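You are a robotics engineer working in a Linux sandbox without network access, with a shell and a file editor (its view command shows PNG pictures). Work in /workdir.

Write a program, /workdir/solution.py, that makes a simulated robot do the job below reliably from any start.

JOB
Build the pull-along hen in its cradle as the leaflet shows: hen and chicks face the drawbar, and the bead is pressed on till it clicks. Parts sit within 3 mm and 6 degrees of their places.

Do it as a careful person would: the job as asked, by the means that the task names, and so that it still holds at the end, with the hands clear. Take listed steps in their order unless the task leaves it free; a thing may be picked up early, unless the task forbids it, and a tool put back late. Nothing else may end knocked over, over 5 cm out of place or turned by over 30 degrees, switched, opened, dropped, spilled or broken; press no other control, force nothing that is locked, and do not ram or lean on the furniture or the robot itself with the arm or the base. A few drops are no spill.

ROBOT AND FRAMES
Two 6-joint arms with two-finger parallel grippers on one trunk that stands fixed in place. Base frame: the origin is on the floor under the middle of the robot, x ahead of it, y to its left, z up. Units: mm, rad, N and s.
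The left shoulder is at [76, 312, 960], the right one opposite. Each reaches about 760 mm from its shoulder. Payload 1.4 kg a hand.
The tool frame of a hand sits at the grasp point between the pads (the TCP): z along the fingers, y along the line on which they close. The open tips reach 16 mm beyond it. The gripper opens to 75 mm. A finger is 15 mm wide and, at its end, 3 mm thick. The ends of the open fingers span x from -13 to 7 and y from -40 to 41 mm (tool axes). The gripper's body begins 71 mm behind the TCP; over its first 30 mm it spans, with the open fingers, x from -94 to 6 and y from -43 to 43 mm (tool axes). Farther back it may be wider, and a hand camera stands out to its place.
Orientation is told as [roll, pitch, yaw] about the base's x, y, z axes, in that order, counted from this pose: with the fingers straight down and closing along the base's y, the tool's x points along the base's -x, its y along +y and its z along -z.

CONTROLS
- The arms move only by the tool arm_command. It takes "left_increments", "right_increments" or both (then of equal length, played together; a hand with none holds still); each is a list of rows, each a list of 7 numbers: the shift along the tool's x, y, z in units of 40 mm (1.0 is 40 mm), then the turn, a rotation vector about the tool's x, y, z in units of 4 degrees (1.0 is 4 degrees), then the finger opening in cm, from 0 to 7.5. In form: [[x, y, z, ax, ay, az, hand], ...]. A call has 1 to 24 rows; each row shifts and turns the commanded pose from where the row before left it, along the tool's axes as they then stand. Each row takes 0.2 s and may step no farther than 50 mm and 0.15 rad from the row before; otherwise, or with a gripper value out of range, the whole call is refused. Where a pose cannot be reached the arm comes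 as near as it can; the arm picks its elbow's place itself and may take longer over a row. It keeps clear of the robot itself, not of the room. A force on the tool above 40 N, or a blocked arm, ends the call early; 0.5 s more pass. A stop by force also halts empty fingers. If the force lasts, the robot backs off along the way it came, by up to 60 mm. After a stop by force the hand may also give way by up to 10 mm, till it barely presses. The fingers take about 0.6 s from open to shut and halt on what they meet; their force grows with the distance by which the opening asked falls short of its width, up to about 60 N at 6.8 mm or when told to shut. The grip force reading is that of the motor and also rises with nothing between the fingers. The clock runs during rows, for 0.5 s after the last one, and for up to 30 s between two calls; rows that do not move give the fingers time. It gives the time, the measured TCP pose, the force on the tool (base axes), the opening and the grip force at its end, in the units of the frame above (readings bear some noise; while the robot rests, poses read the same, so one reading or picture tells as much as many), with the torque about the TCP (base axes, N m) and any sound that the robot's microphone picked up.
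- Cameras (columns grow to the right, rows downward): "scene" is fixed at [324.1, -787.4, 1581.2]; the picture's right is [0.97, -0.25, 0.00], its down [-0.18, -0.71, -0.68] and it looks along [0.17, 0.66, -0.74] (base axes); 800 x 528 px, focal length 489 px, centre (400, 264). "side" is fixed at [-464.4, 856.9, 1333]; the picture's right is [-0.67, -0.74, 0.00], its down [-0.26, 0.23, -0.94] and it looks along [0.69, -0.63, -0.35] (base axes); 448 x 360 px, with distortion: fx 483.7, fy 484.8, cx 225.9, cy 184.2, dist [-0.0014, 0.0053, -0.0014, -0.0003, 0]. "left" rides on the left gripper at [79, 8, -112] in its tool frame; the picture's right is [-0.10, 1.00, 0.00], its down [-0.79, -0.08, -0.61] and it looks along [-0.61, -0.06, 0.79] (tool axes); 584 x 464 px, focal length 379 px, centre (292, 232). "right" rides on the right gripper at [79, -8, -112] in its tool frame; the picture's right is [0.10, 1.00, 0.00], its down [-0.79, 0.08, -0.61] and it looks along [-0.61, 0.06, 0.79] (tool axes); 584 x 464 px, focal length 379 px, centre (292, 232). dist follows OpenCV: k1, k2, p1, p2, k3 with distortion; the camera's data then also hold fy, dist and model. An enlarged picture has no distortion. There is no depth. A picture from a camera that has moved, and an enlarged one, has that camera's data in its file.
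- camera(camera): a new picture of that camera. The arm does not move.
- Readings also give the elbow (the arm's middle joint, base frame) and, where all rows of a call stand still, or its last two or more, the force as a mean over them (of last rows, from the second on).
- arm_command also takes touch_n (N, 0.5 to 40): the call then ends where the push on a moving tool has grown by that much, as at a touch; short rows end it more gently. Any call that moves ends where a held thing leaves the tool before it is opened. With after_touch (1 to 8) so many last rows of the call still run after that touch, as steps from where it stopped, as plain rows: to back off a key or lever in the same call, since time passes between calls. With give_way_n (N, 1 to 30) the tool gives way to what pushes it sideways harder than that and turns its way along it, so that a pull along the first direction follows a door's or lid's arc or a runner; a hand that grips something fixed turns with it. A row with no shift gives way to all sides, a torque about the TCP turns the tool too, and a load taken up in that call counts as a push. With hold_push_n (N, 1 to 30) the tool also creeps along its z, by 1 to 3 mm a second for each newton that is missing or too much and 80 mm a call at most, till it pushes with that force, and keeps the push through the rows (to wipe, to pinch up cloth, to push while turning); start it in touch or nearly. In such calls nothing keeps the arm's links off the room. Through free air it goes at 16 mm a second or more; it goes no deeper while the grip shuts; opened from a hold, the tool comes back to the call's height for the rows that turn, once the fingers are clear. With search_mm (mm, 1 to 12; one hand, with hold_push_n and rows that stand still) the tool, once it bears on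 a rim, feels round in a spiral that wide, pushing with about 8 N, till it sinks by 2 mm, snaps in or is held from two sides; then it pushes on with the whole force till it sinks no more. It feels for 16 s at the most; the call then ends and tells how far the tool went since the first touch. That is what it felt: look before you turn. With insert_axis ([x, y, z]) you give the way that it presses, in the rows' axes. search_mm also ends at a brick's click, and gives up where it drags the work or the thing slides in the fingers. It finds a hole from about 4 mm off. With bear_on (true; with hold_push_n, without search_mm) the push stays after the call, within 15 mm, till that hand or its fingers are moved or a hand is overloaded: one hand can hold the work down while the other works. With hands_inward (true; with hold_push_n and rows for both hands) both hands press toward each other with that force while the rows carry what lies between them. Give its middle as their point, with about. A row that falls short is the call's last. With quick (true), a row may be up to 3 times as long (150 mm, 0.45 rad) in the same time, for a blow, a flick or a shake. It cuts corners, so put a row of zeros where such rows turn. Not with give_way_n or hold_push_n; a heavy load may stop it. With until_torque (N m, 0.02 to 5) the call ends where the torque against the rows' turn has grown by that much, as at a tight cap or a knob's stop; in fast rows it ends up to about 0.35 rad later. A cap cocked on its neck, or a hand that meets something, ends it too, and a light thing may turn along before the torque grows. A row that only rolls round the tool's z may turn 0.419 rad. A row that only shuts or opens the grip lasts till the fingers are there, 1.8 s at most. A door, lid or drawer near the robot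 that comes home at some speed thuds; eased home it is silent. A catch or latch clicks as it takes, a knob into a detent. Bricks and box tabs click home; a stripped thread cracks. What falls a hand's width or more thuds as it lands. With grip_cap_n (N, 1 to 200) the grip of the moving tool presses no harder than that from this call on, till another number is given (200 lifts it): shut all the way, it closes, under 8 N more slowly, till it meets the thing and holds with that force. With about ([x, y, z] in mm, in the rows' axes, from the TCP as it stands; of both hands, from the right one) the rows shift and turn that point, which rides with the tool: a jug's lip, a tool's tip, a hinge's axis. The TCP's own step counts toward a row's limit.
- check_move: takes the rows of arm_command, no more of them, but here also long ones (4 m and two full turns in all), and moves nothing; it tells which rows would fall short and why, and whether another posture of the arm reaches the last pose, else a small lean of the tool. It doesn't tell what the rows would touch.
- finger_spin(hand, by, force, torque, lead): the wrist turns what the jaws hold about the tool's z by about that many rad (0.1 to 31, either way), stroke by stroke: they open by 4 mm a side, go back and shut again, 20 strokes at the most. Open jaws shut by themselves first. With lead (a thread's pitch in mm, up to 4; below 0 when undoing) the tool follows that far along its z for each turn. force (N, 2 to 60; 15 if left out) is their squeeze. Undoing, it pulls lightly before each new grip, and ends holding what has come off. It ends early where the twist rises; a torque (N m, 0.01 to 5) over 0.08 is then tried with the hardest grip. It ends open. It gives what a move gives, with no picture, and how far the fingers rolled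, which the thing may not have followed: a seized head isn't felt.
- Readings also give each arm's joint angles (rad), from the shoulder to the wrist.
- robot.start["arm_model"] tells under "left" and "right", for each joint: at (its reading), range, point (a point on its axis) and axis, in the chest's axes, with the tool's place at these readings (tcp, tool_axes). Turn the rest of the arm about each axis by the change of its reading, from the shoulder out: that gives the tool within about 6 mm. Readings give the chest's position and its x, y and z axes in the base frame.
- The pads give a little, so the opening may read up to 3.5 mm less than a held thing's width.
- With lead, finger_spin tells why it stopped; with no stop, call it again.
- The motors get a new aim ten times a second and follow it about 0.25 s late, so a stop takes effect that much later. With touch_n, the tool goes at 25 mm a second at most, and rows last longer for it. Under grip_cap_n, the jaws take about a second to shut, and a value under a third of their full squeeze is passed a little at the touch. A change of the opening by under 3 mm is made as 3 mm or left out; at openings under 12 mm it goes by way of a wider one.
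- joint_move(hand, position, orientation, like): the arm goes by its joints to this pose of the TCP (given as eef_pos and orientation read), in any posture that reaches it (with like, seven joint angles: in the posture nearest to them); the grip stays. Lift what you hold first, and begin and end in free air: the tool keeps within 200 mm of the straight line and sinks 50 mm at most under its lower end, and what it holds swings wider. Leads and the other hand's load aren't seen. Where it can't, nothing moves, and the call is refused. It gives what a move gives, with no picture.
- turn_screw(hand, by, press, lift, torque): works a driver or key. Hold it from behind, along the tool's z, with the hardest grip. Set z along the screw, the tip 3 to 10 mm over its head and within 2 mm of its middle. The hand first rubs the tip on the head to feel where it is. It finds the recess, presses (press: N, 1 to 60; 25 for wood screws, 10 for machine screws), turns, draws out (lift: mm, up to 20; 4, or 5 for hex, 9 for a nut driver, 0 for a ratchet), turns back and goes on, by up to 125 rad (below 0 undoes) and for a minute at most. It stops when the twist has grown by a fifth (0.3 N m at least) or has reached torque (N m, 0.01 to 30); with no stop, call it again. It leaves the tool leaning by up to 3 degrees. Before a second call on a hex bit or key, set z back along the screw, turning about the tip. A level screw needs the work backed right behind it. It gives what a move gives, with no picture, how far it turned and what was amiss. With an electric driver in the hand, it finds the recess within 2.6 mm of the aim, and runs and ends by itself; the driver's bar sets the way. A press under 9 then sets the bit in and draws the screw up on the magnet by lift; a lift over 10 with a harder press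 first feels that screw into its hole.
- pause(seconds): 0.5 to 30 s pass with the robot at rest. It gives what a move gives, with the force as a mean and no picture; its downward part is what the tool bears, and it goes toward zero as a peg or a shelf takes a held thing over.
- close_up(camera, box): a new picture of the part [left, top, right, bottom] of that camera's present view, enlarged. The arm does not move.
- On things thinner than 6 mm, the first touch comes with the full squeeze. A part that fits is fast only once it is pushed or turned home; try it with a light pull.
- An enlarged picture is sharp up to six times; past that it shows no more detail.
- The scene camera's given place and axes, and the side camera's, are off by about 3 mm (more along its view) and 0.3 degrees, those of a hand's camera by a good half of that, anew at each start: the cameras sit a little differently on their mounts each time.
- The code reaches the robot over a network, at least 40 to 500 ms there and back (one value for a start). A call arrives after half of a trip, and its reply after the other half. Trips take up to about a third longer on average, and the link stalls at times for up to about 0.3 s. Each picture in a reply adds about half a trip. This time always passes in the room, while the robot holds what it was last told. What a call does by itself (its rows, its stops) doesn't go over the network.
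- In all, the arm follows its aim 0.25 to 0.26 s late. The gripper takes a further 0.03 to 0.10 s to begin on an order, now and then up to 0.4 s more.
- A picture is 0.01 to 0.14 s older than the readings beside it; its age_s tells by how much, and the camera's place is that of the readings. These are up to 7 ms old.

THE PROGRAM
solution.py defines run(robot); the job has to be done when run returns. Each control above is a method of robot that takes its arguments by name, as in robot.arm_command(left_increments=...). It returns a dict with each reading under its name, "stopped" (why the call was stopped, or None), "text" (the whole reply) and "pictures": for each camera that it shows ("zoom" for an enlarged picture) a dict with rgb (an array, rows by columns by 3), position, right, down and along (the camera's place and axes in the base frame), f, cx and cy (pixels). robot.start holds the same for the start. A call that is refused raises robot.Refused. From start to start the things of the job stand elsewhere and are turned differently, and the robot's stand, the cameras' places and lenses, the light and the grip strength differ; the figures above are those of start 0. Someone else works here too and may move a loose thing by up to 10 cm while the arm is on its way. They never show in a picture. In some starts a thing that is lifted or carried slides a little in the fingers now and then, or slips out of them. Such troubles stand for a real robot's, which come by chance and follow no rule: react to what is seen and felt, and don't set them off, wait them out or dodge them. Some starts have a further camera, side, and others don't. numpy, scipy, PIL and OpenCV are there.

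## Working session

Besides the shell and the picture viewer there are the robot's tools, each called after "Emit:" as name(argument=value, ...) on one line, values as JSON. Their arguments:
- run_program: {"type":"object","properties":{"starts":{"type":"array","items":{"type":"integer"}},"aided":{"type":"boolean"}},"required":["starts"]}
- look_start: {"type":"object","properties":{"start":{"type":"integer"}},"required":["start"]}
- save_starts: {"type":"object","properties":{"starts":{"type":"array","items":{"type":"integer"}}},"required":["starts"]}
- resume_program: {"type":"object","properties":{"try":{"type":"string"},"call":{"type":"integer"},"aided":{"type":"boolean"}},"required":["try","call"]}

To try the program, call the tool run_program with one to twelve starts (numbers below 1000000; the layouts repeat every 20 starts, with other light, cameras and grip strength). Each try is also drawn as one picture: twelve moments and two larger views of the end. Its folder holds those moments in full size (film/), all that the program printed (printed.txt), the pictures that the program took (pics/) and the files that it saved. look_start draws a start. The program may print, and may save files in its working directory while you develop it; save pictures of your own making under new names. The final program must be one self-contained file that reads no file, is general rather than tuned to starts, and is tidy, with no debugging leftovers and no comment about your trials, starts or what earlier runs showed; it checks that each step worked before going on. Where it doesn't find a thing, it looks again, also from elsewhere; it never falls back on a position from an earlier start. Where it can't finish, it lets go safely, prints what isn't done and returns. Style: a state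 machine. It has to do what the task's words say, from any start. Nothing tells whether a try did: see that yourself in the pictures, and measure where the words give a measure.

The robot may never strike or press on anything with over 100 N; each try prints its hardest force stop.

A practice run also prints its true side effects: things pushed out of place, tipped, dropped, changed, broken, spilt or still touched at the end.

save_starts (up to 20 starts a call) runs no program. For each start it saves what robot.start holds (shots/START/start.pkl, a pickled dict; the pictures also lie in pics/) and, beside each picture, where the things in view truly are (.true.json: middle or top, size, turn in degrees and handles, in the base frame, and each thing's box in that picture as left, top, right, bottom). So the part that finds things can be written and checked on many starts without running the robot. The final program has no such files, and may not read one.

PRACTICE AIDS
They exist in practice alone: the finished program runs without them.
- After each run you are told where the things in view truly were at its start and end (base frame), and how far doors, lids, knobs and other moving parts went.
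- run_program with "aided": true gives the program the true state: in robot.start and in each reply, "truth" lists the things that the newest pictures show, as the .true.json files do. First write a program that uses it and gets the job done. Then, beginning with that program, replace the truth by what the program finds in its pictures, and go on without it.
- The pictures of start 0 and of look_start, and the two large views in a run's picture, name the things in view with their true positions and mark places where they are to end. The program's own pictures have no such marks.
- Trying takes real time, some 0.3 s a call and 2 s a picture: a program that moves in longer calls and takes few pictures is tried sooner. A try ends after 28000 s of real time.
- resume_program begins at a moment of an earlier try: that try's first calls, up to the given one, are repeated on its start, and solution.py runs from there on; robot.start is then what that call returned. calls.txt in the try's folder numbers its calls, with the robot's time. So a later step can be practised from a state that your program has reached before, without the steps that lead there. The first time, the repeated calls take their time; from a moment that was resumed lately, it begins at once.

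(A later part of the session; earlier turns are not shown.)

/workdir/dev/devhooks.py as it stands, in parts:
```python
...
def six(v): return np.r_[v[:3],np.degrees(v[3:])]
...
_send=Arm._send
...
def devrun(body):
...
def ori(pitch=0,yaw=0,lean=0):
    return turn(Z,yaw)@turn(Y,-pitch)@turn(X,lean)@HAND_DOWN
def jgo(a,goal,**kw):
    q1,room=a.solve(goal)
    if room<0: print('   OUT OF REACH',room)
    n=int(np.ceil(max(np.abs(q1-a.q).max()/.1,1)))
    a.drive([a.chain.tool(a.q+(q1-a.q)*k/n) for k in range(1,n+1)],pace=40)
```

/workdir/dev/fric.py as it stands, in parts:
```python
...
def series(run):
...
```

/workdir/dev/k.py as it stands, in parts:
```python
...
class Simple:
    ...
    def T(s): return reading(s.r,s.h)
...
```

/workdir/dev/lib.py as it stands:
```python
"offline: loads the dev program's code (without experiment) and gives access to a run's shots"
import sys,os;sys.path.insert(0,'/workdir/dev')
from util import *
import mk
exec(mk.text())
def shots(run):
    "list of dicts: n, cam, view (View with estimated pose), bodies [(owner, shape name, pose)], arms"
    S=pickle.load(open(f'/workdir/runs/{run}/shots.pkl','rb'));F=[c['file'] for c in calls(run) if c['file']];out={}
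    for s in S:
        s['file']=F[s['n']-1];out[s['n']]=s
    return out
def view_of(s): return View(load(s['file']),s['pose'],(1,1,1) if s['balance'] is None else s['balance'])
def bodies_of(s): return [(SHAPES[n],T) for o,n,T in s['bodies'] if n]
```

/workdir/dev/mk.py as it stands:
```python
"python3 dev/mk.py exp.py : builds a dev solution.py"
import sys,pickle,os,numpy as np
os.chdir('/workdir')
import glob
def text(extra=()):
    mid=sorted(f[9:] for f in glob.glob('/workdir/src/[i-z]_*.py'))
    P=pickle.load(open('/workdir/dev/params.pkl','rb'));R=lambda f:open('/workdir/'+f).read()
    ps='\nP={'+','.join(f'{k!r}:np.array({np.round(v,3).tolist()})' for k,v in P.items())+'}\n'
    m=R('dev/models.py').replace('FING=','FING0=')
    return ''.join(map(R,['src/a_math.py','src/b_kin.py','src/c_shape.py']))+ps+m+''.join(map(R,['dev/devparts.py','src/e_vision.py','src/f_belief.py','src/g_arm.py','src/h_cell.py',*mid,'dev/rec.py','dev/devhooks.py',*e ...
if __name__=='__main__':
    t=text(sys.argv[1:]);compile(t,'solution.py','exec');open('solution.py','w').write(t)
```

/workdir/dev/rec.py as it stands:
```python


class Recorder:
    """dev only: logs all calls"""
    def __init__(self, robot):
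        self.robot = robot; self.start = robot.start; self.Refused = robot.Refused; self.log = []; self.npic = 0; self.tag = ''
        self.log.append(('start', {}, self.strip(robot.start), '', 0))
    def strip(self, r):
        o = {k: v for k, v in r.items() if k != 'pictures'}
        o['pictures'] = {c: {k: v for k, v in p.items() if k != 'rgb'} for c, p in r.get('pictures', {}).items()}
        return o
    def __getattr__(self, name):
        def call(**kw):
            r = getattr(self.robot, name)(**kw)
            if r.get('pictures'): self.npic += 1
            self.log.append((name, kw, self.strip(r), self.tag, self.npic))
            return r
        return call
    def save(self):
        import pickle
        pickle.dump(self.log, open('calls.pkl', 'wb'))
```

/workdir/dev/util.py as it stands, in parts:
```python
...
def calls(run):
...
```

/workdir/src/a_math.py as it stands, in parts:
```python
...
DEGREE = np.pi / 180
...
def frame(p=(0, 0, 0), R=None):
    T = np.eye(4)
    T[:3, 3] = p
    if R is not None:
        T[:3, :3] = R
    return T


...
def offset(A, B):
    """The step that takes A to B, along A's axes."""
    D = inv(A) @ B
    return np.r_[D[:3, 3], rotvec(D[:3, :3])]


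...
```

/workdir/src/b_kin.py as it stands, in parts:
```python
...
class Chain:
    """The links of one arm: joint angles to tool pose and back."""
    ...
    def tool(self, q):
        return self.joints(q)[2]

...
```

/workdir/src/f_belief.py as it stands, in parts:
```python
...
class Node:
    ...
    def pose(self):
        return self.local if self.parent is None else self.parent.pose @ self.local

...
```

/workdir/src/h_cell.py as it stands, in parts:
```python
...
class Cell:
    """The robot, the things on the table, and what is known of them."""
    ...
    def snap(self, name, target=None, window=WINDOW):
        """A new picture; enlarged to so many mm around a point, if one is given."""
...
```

View /tmp/a.png

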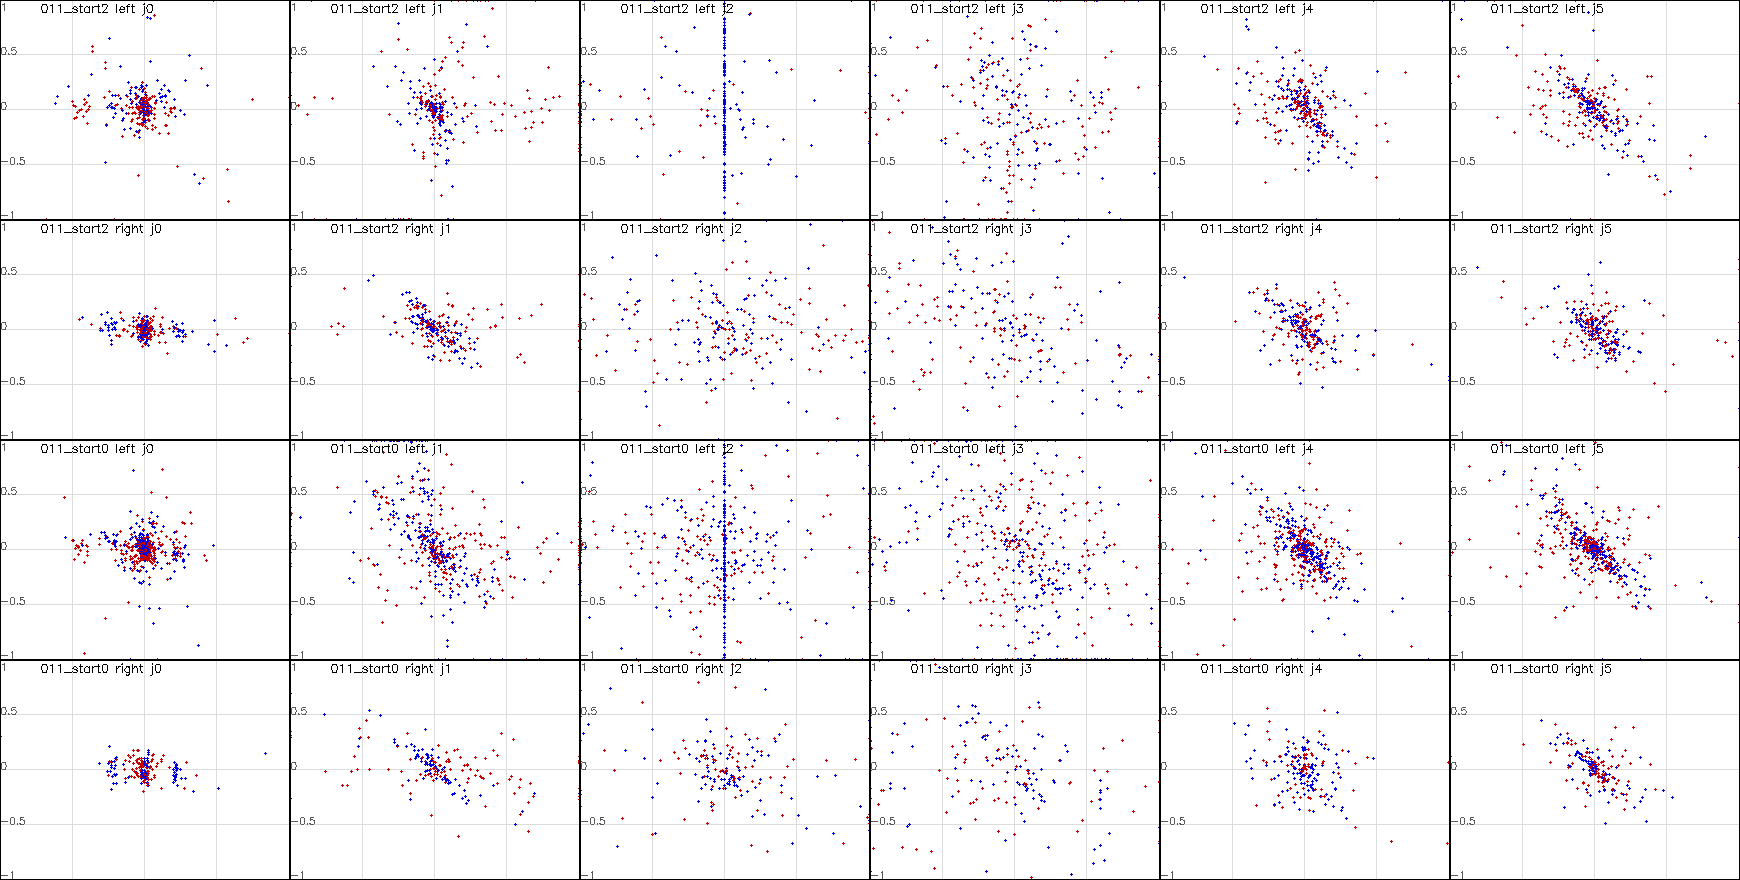

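```bash
cd /workdir/dev && cat > t3.py <<'EOF'
from fric import *
np.set_printoptions(precision=3)
for run,h in(('011_start2','left'),('011_start0','right')):
    S=series(run)[h];S=[s for s in S if s['q'][2]>.7]
    d=np.degrees([s['q']-s['qj'] for s in S]);print(run,h,'IK-joints mean',d.mean(0),'sd',d.std(0))
    ch=Chain(h,[60,300 if h=='left' else -300,960])
    d=np.array([six(offset(ch.tool(s['q']),ch.tool(s['qj']))) for s in S]);print('  tool sd',d.std(0))
np.set_printoptions(precision=2)
S=series('011_start2')['left']
for a,b in zip(S,S[1:]):
    if 109<=b['i']<=118 or 155<=b['i']<=166 or 175<=b['i']<=190: print(b['i'],len(b['rows']),'cmd',np.degrees(b['qc'][-1]-b['qc'][0]),'got',np.degrees(b['qj']-a['qj']),'ik',np.degrees(b['q']-a['q']))
C=calls('011_start2');print(C[163]['r']['text'][:1500])
EOF
python3 t3.py
```

```text
011_start2 left IK-joints mean [-0.001 -0.003  0.002 -0.004  0.003 -0.001] sd [0.04  0.052 0.084 0.081 0.061 0.049]
  tool sd [0.385 0.354 0.236 0.06  0.059 0.05 ]
011_start0 right IK-joints mean [ 0.004  0.001  0.002 -0.005 -0.002  0.001] sd [0.038 0.049 0.083 0.083 0.065 0.05 ]
  tool sd [0.402 0.336 0.197 0.065 0.06  0.055]
109 4 cmd [  3.18   5.15   1.65 -14.49  -0.41   3.69] got [  3.21   5.1    1.38 -14.09  -0.29   3.44] ik [  3.13   5.13   1.33 -14.02  -0.35   3.45]
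110 3 cmd [ 0.25  1.62 -1.75  0.01 -0.11  0.21] got [ 0.11  1.72 -1.6  -0.11 -0.11  0.46] ik [ 0.2   1.65 -1.49 -0.23  0.07  0.48]
111 3 cmd [ 0.05 -0.04 -0.24  0.23 -0.18 -0.27] got [ 0.    0.11 -0.17 -0.11 -0.29 -0.06] ik [ 0.02  0.09 -0.24 -0.12 -0.38 -0.07]
113 4 cmd [ 0.16  1.84 -2.58  0.91  0.05 -0.29] got [ 0.    1.49 -2.23  0.29 -0.23 -0.11] ik [-0.06  1.52 -2.19  0.28 -0.34 -0.09]
114 5 cmd [ 0.22  2.14 -2.88  1.28  0.41 -0.18] got [ 0.29  2.06 -2.86  1.43  0.4  -0.23] ik [ 0.35  2.11 -2.96  1.48  0.49 -0.25]
115 3 cmd [-0.38  0.63 -0.76  0.05 -0.06  0.07] got [-0.29  0.74 -0.8   0.11 -0.11 -0.17] ik [-0.36  0.67 -0.83  0.15 -0.14 -0.18]
116 1 cmd [0. 0. 0. 0. 0. 0.] got [ 0.    0.   -0.11  0.    0.11  0.  ] ik [ 0.08  0.03 -0.02 -0.02  0.13  0.01]
117 2 cmd [0. 0. 0. 0. 0. 0.] got [0. 0. 0. 0. 0. 0.] ik [0. 0. 0. 0. 0. 0.]
118 7 cmd [ 0.01 -2.94  0.3   2.65  0.   -0.  ] got [ 0.   -2.41  0.17  2.41  0.    0.  ] ik [-0.11 -2.47  0.21  2.38 -0.05  0.02]
155 3 cmd [-0.02  1.82 -1.83 -0.32  0.35  0.22] got [ 0.    1.95 -1.78  0.    0.11  0.  ] ik [-0.01  1.87 -1.87  0.12  0.06 -0.02]
156 3 cmd [-0.02 -0.04  0.05 -0.43  0.3   0.23] got [ 0.    0.06  0.29 -0.92  0.4   0.11] ik [ 0.04  0.13  0.3  -0.86  0.42  0.14]
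158 4 cmd [-0.13  2.42 -3.9   1.46 -0.03  0.1 ] got [-0.11  2.23 -4.01  1.09  0.    0.  ] ik [-0.07  2.07 -3.68  0.87 -0.05  0.  ]
159 5 cmd [-0.04  2.86 -3.66  1.54  0.03  0.11] got [ 0.    2.58 -2.98  1.03  0.    0.29] ik [-0.01  2.74 -3.35  1.25  0.    0.31]
160 3 cmd [-0.02  0.99 -1.56  0.67  0.03 -0.2 ] got [ 0.    0.69 -1.09  0.4   0.    0.  ] ik [ 0.02  0.69 -0.91  0.21  0.13  0.02]
161 3 cmd [-0.01  0.3  -0.66  0.47 -0.1  -0.21] got [0. 0. 0. 0. 0. 0.] ik [0. 0. 0. 0. 0. 0.]
162 3 cmd [-0.01  0.31 -0.67  0.47 -0.1  -0.21] got [ 0.    1.03 -2.29  1.78  0.   -0.52] ik [-0.07  0.91 -2.31  1.9  -0.17 -0.54]
163 3 cmd [ 0.04 -0.63  1.69 -1.45  0.07  0.32] got [-0.11 -0.29  1.89 -1.09 -0.11  0.  ] ik [-0.06 -0.24  1.84 -1.13 -0.04  0.  ]
164 1 cmd [0. 0. 0. 0. 0. 0.] got [ 0.11 -0.11  0.17  0.    0.    0.11] ik [ 0.   -0.08  0.18 -0.04 -0.01  0.04]
165 2 cmd [0. 0. 0. 0. 0. 0.] got [0. 0. 0. 0. 0. 0.] ik [0. 0. 0. 0. 0. 0.]
166 7 cmd [ 0.01 -1.76 -0.65  2.42  0.    0.  ] got [ 0.   -1.6  -0.57  1.78  0.    0.  ] ik [ 0.03 -1.7  -0.36  1.7   0.01  0.01]
175 3 cmd [ 0.03 -0.23 -0.31  0.21 -0.22 -0.08] got [ 0.11 -0.4   0.29 -0.29  0.    0.  ] ik [ 0.1  -0.55  0.44 -0.43  0.09  0.03]
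178 3 cmd [ 0.22  0.19 -0.73  1.11  0.03 -0.32] got [ 0.06 -0.4   0.23  0.23 -0.11 -0.11] ik [ 0.07 -0.52  0.7  -0.08 -0.21 -0.21]
179 3 cmd [ 0.23 -0.06  0.13  0.43  0.29 -0.04] got [ 0.34  0.11 -0.52  0.97  0.11 -0.29] ik [ 0.29  0.18 -0.73  1.14  0.05 -0.24]
180 4 cmd [-0.31 -0.27  0.93 -0.74  0.24  0.2 ] got [-0.34 -0.23  1.09 -0.57  0.    0.11] ik [-0.3  -0.22  1.01 -0.52  0.02  0.07]
181 3 cmd [-0.01  0.   -0.18 -0.16  0.22  0.12] got [ 0.   -0.06  0.   -0.4   0.52  0.  ] ik [ 0.08  0.03 -0.25 -0.26  0.57  0.09]
182 3 cmd [-0.01 -0.04  0.09  0.09 -0.35  0.03] got [-0.06  0.17 -1.32  0.74 -0.4   0.  ] ik [-0.13  0.18 -1.24  0.8  -0.49 -0.05]
183 4 cmd [ 0.04 -0.21  1.32 -0.7   0.13  0.09] got [ 0.06 -0.4   2.23 -1.15  0.11  0.17] ik [ 0.08 -0.59  2.57 -1.55  0.12  0.11]
184 3 cmd [ 0.04  0.43 -1.36  0.9   0.01 -0.02] got [ 0.    0.23 -1.32  0.8   0.    0.  ] ik [ 0.03  0.28 -1.46  1.01  0.04  0.05]
185 7 cmd [ 0.53 -2.85  6.14 -3.02  0.17  0.22] got [ 0.4  -2.52  6.42 -4.01  0.4   0.11] ik [ 0.34 -2.55  6.47 -4.1   0.35  0.12]
188 3 cmd [-0.19  0.12  0.7  -1.27  0.18 -0.1 ] got [-0.06 -0.11  0.92 -1.03  0.    0.  ] ik [-0.06 -0.16  1.07 -1.14  0.05  0.01]
189 4 cmd [-0.46  2.13 -4.29  2.06 -0.16 -0.23] got [-0.4   1.89 -4.53  2.69 -0.11 -0.11] ik [-0.4   2.03 -4.73  2.92 -0.09 -0.06]
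190 3 cmd [ 0.41  1.62 -4.54  3.29 -0.08  0.31] got [ 0.4   1.72 -4.7   3.44  0.    0.23] ik [ 0.44  1.64 -4.56  3.22 -0.04  0.04]
t: 242.8
left_eef_pos: [698.4, 330.4, 779.9]
left_orientation: [0.052, -0.77, -0.061]
left_ft_force: [10.8, -0.2, -2.3]
left_mean force: [9.29, 0.41, -2.24]
left_moment: [-0.01, 0.08, 0.02]
left_finger_gap: 66.1
left_grip_force: 0.0
left_joint angles: [-0.049, 1.175, 0.0, 0.955, 0.241, 1.546, -0.079]
left_elbow: [323.1, 313.1, 1061.9]
right_eef_pos: [459.4, -301.2, 840.9]
right_orientation: [0.225, -0.712, 1.222]
right_ft_force: [3.2, -1.4, -0.8]
right_mean force: [3.97, -0.71, -1.05]
right_moment: [-0.05, 0.0, 0.0]
right_finger_gap: 75.0
right_grip_force: 0.1
right_joint angles: [-0.199, 0.724, 0.0, 1.463, 1.121, 0.845, -1.566]
right_elbow: [251.1, -337.8, 1157.9]
left joints allow a turn about the tool's z of: [1.92, -2.094]
chest position: [-0.2, -0.0, 960.0]
chest axes: [[1.0, 0.0, 0.0], [0.0, 1.0, 0.0], [0.0, 0.0, 1.0]]
```

```bash
cd /workdir && python3 - <<'EOF'
s=open('dev/rec.py').read()
s=s.replace("            r = getattr(self.robot, name)(**kw)\n","            import time; t0 = time.time(); r = getattr(self.robot, name)(**kw); r['wall'] = time.time() - t0; r['clock'] = time.time()\n")
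open('dev/rec.py','w').write(s)
EOF
cat > dev/exp5.py <<'EOF'

def body(robot):
    cell=Cell(robot);a=cell.arms['left']
    def step(d,n=1,tag=''):
        robot.tag=tag;R=a.read[:3,:3];a._send([np.r_[R.T@d,0,0,0]/n]*n)
    for name,T in(('A',frame([690,330,850],ori(44,0))),('B',frame([487,8,880],ori(45,-10)))):
        robot.tag='';jgo(a,T)
        for ax,v in(('y',Y),('z',Z),('x',X)):
            step(-3*v)
            for s in(-1,1):
                for k in range(7 if s<0 else 10): step(s*.25*v,1,f'{name} stair {ax}')
        for n in(1,4):
            for off in(0,0,.5,.5,-.5,-.5,-.5):
                robot.tag=f'{name} again {n} {off}';R=a.read[:3,:3]
                a._send([np.r_[R.T@(8*Z+off*(X+Y)),0,0,0],np.zeros(6)]+[np.r_[R.T@(-8*Z),0,0,0]/n]*n)
        qc=a.q.copy()
        for j in range(6):
            for s in(1,1,-1,-1,1,-1):
                robot.tag=f'{name} joint {j} {s}';q=qc+np.eye(6)[j]*s*1.2*DEGREE
                a._send([offset(a.chain.tool(qc),a.chain.tool(q))/2]*2);qc=q
    robot.tag='';cell.snap('left');cell.snap('left',a.pose[:3,3]);cell.snap('scene');cell.snap('scene',a.pose[:3,3],100);robot.pause(seconds=10)
run=devrun(body)
EOF
python3 dev/mk.py dev/exp5.py
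```

```text
(no output)
```

Emit:
run_program(starts=[3], aided=true)

```text
start 3: the program ran to its end; ended at 229 s after 215 calls; force stops 0; side effects: none; picture: runs/012_start3/film.png
truly, at the start (base frame, mm): red wheel middle [578.0, 312.0, 773.0], turned -109.0 degrees; walnut linchpin middle [515.0, 360.0, 763.0], turned -109.0 degrees; red wheel middle [547.0, 224.0, 773.0], turned -109.0 degrees; walnut linchpin middle [499.0, 315.0, 763.0], turned -109.0 degrees; red wheel middle [644.0, 290.0, 773.0], turned -109.0 degrees; walnut linchpin middle [484.0, 270.0, 763.0], turned -109.0 degrees; red wheel middle [613.0, 201.0, 773.0], turned -109.0 degrees; walnut linchpin middle [468.0, 224.0, 763.0], turned -109.0 degrees; walnut drawbar middle [371.0, 292.0, 745.0], turned -59.0 degrees; wooden hen middle [683.0, -490.0, 816.0], turned -105.0 degrees; walnut wing middle [539.0, -449.0, 764.0], turned -105.0 degrees; walnut wing middle [520.0, -523.0, 764.0], turned -105.0 degrees; red comb middle [555.0, -385.0, 768.0], turned -105.0 degrees; teal tail feather middle [629.0, -399.0, 786.0], turned -105.0 degrees; orange tail feather middle [611.0, -469.0, 784.0], turned -105.0 degrees; blue tail feather middle [592.0, -541.0, 776.0], turned -105.0 degrees
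truly, at the end (base frame, mm): red wheel middle [578.0, 312.0, 773.0], turned -109.0 degrees; walnut linchpin middle [515.0, 360.0, 763.0], turned -109.0 degrees; red wheel middle [547.0, 224.0, 773.0], turned -109.0 degrees; walnut linchpin middle [499.0, 315.0, 763.0], turned -109.0 degrees; red wheel middle [644.0, 290.0, 773.0], turned -109.0 degrees; walnut linchpin middle [484.0, 270.0, 763.0], turned -109.0 degrees; red wheel middle [613.0, 201.0, 773.0], turned -109.0 degrees; walnut linchpin middle [468.0, 224.0, 763.0], turned -109.0 degrees; walnut drawbar middle [371.0, 292.0, 745.0], turned -59.0 degrees; wooden hen middle [683.0, -490.0, 816.0], turned -105.0 degrees; walnut wing middle [539.0, -449.0, 764.0], turned -105.0 degrees; walnut wing middle [520.0, -523.0, 764.0], turned -105.0 degrees; red comb middle [555.0, -385.0, 768.0], turned -105.0 degrees; teal tail feather middle [629.0, -399.0, 786.0], turned -105.0 degrees; orange tail feather middle [611.0, -469.0, 784.0], turned -105.0 degrees; blue tail feather middle [592.0, -541.0, 776.0], turned -105.0 degrees
```

```bash
cd /workdir/dev && cat > t3.py <<'EOF'
from fric import *
import itertools as it
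run='012_start3';C=calls(run);A=[c for c in C if c['name']=='arm_command']
print([(c['name'],round(c['r']['wall'],2)) for c in C[-5:]],'arm',np.mean([c['r']['wall'] for c in A if len(c['kw']['left_increments'])==1]),[(len(c['kw']['left_increments']),round(c['r']['wall'],2)) for c in A if len(c['kw']['left_increments'])>7])
np.set_printoptions(precision=1)
P_=np.array([c['r']['left_eef_pos'] for c in A]);S=series(run)['left']
for tag,g in it.groupby(range(len(A)),lambda i:' '.join(A[i]['tag'].split()[:3])):
    g=list(g)
    if 'stair' in tag or 'again' in tag:
        print(tag);d=P_[g]-P_[g[0]-(1 if 'stair' in tag else 0)]
        for k in range(3): print('    ','xyz'[k],' '.join(f'{v:5.1f}' for v in d[:,k]))
    if 'joint' in tag:
        j=int(tag.split()[2]);print(tag,' '.join(f"{np.degrees(S[i]['q']-S[i-1]['q'])[j]:5.2f}" for i in g),'|',' '.join(f"{np.degrees(S[i]['qj']-S[i-1]['qj'])[j]:5.2f}" for i in g))
EOF
python3 t3.py
```

```text
[('camera', 0.42), ('close_up', 0.34), ('camera', 0.49), ('close_up', 0.46), ('pause', 3.59)] arm 0.36758242050806683 [(22, 1.9), (18, 1.84)]
A stair y
     x  -0.3  -0.3  -1.7  -2.6  -2.6  -2.6  -2.7  -2.7  -2.7  -2.3  -2.8  -2.8  -2.8  -2.8  -2.8  -2.8  -2.8
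     y  -0.8  -0.8  -0.8  -0.4  -0.4  -0.4  -0.7  -0.7  -0.7  -0.5  -0.2  -0.2  -0.2  -0.2  -0.2  -0.2  -0.2
     z  -0.6  -0.6  -3.1  -3.4  -3.4  -3.4  -3.9  -3.9  -3.9  -3.6  -3.6  -3.6  -3.6  -3.6  -3.6  -3.6  -3.6
A stair z
     x  -1.1  -0.1  -0.1   0.1   0.3   0.3  -0.4  -0.3   0.1   0.1   0.1   0.1   0.1   0.9   1.5   2.0   2.0
     y  -0.1   0.5   0.4   1.1   1.0   1.0   0.9   1.2   1.4   1.4   1.2   1.2   1.2   0.4   1.2   2.0   2.0
     z  -2.2  -0.7  -0.8  -0.3  -0.3  -0.4  -1.7  -1.6  -0.8  -0.8  -0.6  -0.6  -0.6   0.1   1.5   2.5   2.5
A stair x
     x  -0.9  -0.9  -1.9  -2.1  -1.9  -1.9  -2.4  -1.6  -1.1   0.4   0.4   0.4   2.6   2.6   2.6   2.6   2.6
     y   0.3   0.3   0.9   0.8   0.1  -0.4  -0.1   0.0  -0.7   0.6   0.7   0.4   0.0   0.0   0.0   0.0   0.0
     z  -0.3  -0.3   0.3  -0.2   1.0   0.7   0.8   1.8   2.0   4.5   4.6   4.4   5.3   5.4   5.4   5.4   5.4
A again 1
     x   0.0   1.3   1.3   2.5   0.5   0.0   0.1
     y   0.0   0.0   0.0   0.9   0.8  -0.3  -0.1
     z   0.0   0.7   0.6   1.9  -0.2  -0.2   2.6
A again 4
     x   0.0   1.1   1.2   2.8   1.5   2.0   2.1
     y   0.0  -0.7   0.1   0.4  -0.1  -0.5  -1.6
     z   0.0   0.4  -0.6   1.2  -0.5   0.6   0.3
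A joint 0  1.08  1.20 -1.03 -1.29  0.91 -0.82 |  1.09  1.20 -0.97 -1.43  1.03 -0.92
A joint 1  0.42  1.17 -0.57 -1.10  0.24 -0.33 |  0.40  1.15 -0.52 -1.20  0.40 -0.40
A joint 2  1.58  1.54 -1.62 -0.30  0.99 -1.23 |  1.32  1.60 -1.60  0.00  0.80 -1.38
A joint 3  1.25  0.95 -0.54 -1.50  0.73 -0.42 |  1.09  0.92 -0.63 -1.38  0.80 -0.40
A joint 4  1.05  0.80 -0.64 -0.58  0.37 -0.80 |  1.03  0.80 -0.63 -0.69  0.40 -0.80
A joint 5  1.00  1.16 -0.71 -1.16  0.46 -0.46 |  1.03  1.20 -0.69 -1.20  0.46 -0.46
B stair y
     x   0.4   0.4  -0.1  -0.2  -1.1  -1.1  -1.1  -1.8  -1.9  -1.9  -1.9  -1.2  -1.1  -1.3  -0.6  -0.6  -0.7
     y  -1.1  -1.1  -1.0  -1.0  -2.4  -2.4  -2.4  -1.8  -0.9  -0.9  -0.9  -0.2  -0.2   1.1   0.1   0.0   0.1
     z   1.0   0.9   0.5   0.3   0.4   0.4   0.4  -0.5  -0.9  -0.9  -0.9  -1.1  -1.1  -1.6   0.0   0.0   0.0
B stair z
     x   0.2   0.2   0.3   0.1   0.1   0.2   0.5   0.5   0.4   0.4   0.4   0.4   0.3   0.3   0.2   0.7   0.7
     y   0.2   0.2   1.2   0.9   0.9   0.7   1.2   1.2   0.9   0.9   0.6   0.6   0.4   0.4   0.4   1.0   1.0
     z  -0.6  -0.6  -1.1  -1.0  -1.0  -1.1  -1.6  -1.6  -1.6  -1.6  -1.4  -1.4  -1.3  -1.3  -0.9  -1.1  -1.1
B stair x
     x   0.0  -1.0  -1.0  -1.2  -1.8  -3.0  -3.9  -3.9  -3.9  -3.4  -2.4  -2.5  -2.5  -2.5  -0.6  -0.6  -0.6
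     y   0.0   0.1   0.1   1.2   0.4   0.8   0.5   0.5   0.5   0.5   1.4   1.3   1.3   1.3   0.1   0.1   0.1
     z  -0.1  -0.1  -0.1  -0.6  -0.6  -1.2  -2.0  -2.0  -2.0  -1.6  -1.3  -1.5  -1.5  -1.5   0.7   0.7   0.7
B again 1
     x   0.0   0.0   1.0   1.5   0.2  -0.5  -0.9
     y   0.0   0.3   0.3   0.8  -0.1   0.3   0.2
     z   0.0  -0.7  -0.6  -0.8  -0.6  -2.1  -2.1
B again 4
     x   0.0  -0.9   0.3   0.1  -0.4  -0.2  -0.9
     y   0.0   0.7   0.6   1.0   0.2   0.1  -0.8
     z   0.0   0.5  -0.4   0.4  -0.1   1.1   0.7
B joint 0  1.06  1.25 -0.86 -1.07  1.00 -1.22 |  1.09  1.32 -0.92 -1.09  0.97 -1.20
B joint 1  0.79  1.22 -0.75 -1.00  0.71 -0.83 |  0.80  1.20 -0.69 -1.03  0.63 -0.80
B joint 2  1.30  1.08 -0.81 -1.53  1.38 -1.49 |  1.26  1.03 -1.03 -1.26  1.49 -1.72
B joint 3  0.21  1.19 -0.09 -1.48  0.57 -0.93 |  0.29  1.20 -0.06 -1.43  0.40 -0.80
B joint 4  0.85  1.24 -0.59 -1.03  0.48 -0.67 |  0.92  1.20 -0.52 -1.20  0.52 -0.63
B joint 5  0.82  1.41 -0.66 -1.23  0.48 -0.50 |  0.92  1.26 -0.69 -1.09  0.40 -0.52
```

```bash
cd /workdir && wc -l src/*.py dev/*.py
```

```text
    93 src/a_math.py
    70 src/b_kin.py
   130 src/c_shape.py
   320 src/e_vision.py
    85 src/f_belief.py
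   154 src/g_arm.py
   129 src/h_cell.py
   255 src/i_plan.py
   237 src/j_route.py
   166 src/k_travel.py
   251 src/m_job.py
    19 dev/brief.py
    68 dev/devhooks.py
    12 dev/devparts.py
    23 dev/diag.py
   325 dev/e_vision_old.py
    34 dev/errfit.py
    51 dev/errfit2.py
    38 dev/exp1.py
    58 dev/exp2.py
    79 dev/exp3.py
    29 dev/exp4.py
    22 dev/exp5.py
    22 dev/fake.py
    29 dev/fric.py
    25 dev/handfit.py
   160 dev/k.py
    17 dev/kin0.py
    13 dev/lib.py
    12 dev/mk.py
    14 dev/mktrays.py
    63 dev/models.py
    19 dev/moves.py
    59 dev/opt.py
    27 dev/params0.py
    31 dev/plantest.py
     7 dev/plot.py
    21 dev/rec.py
    27 dev/refit.py
    21 dev/replay_cal.py
    34 dev/shapefit.py
    89 dev/shapeopt.py
    10 dev/show.py
    23 dev/simple.py
    17 dev/t1.py
     6 dev/t2.py
    13 dev/t3.py
    51 dev/util.py
    20 dev/why.py
  3478 total
```

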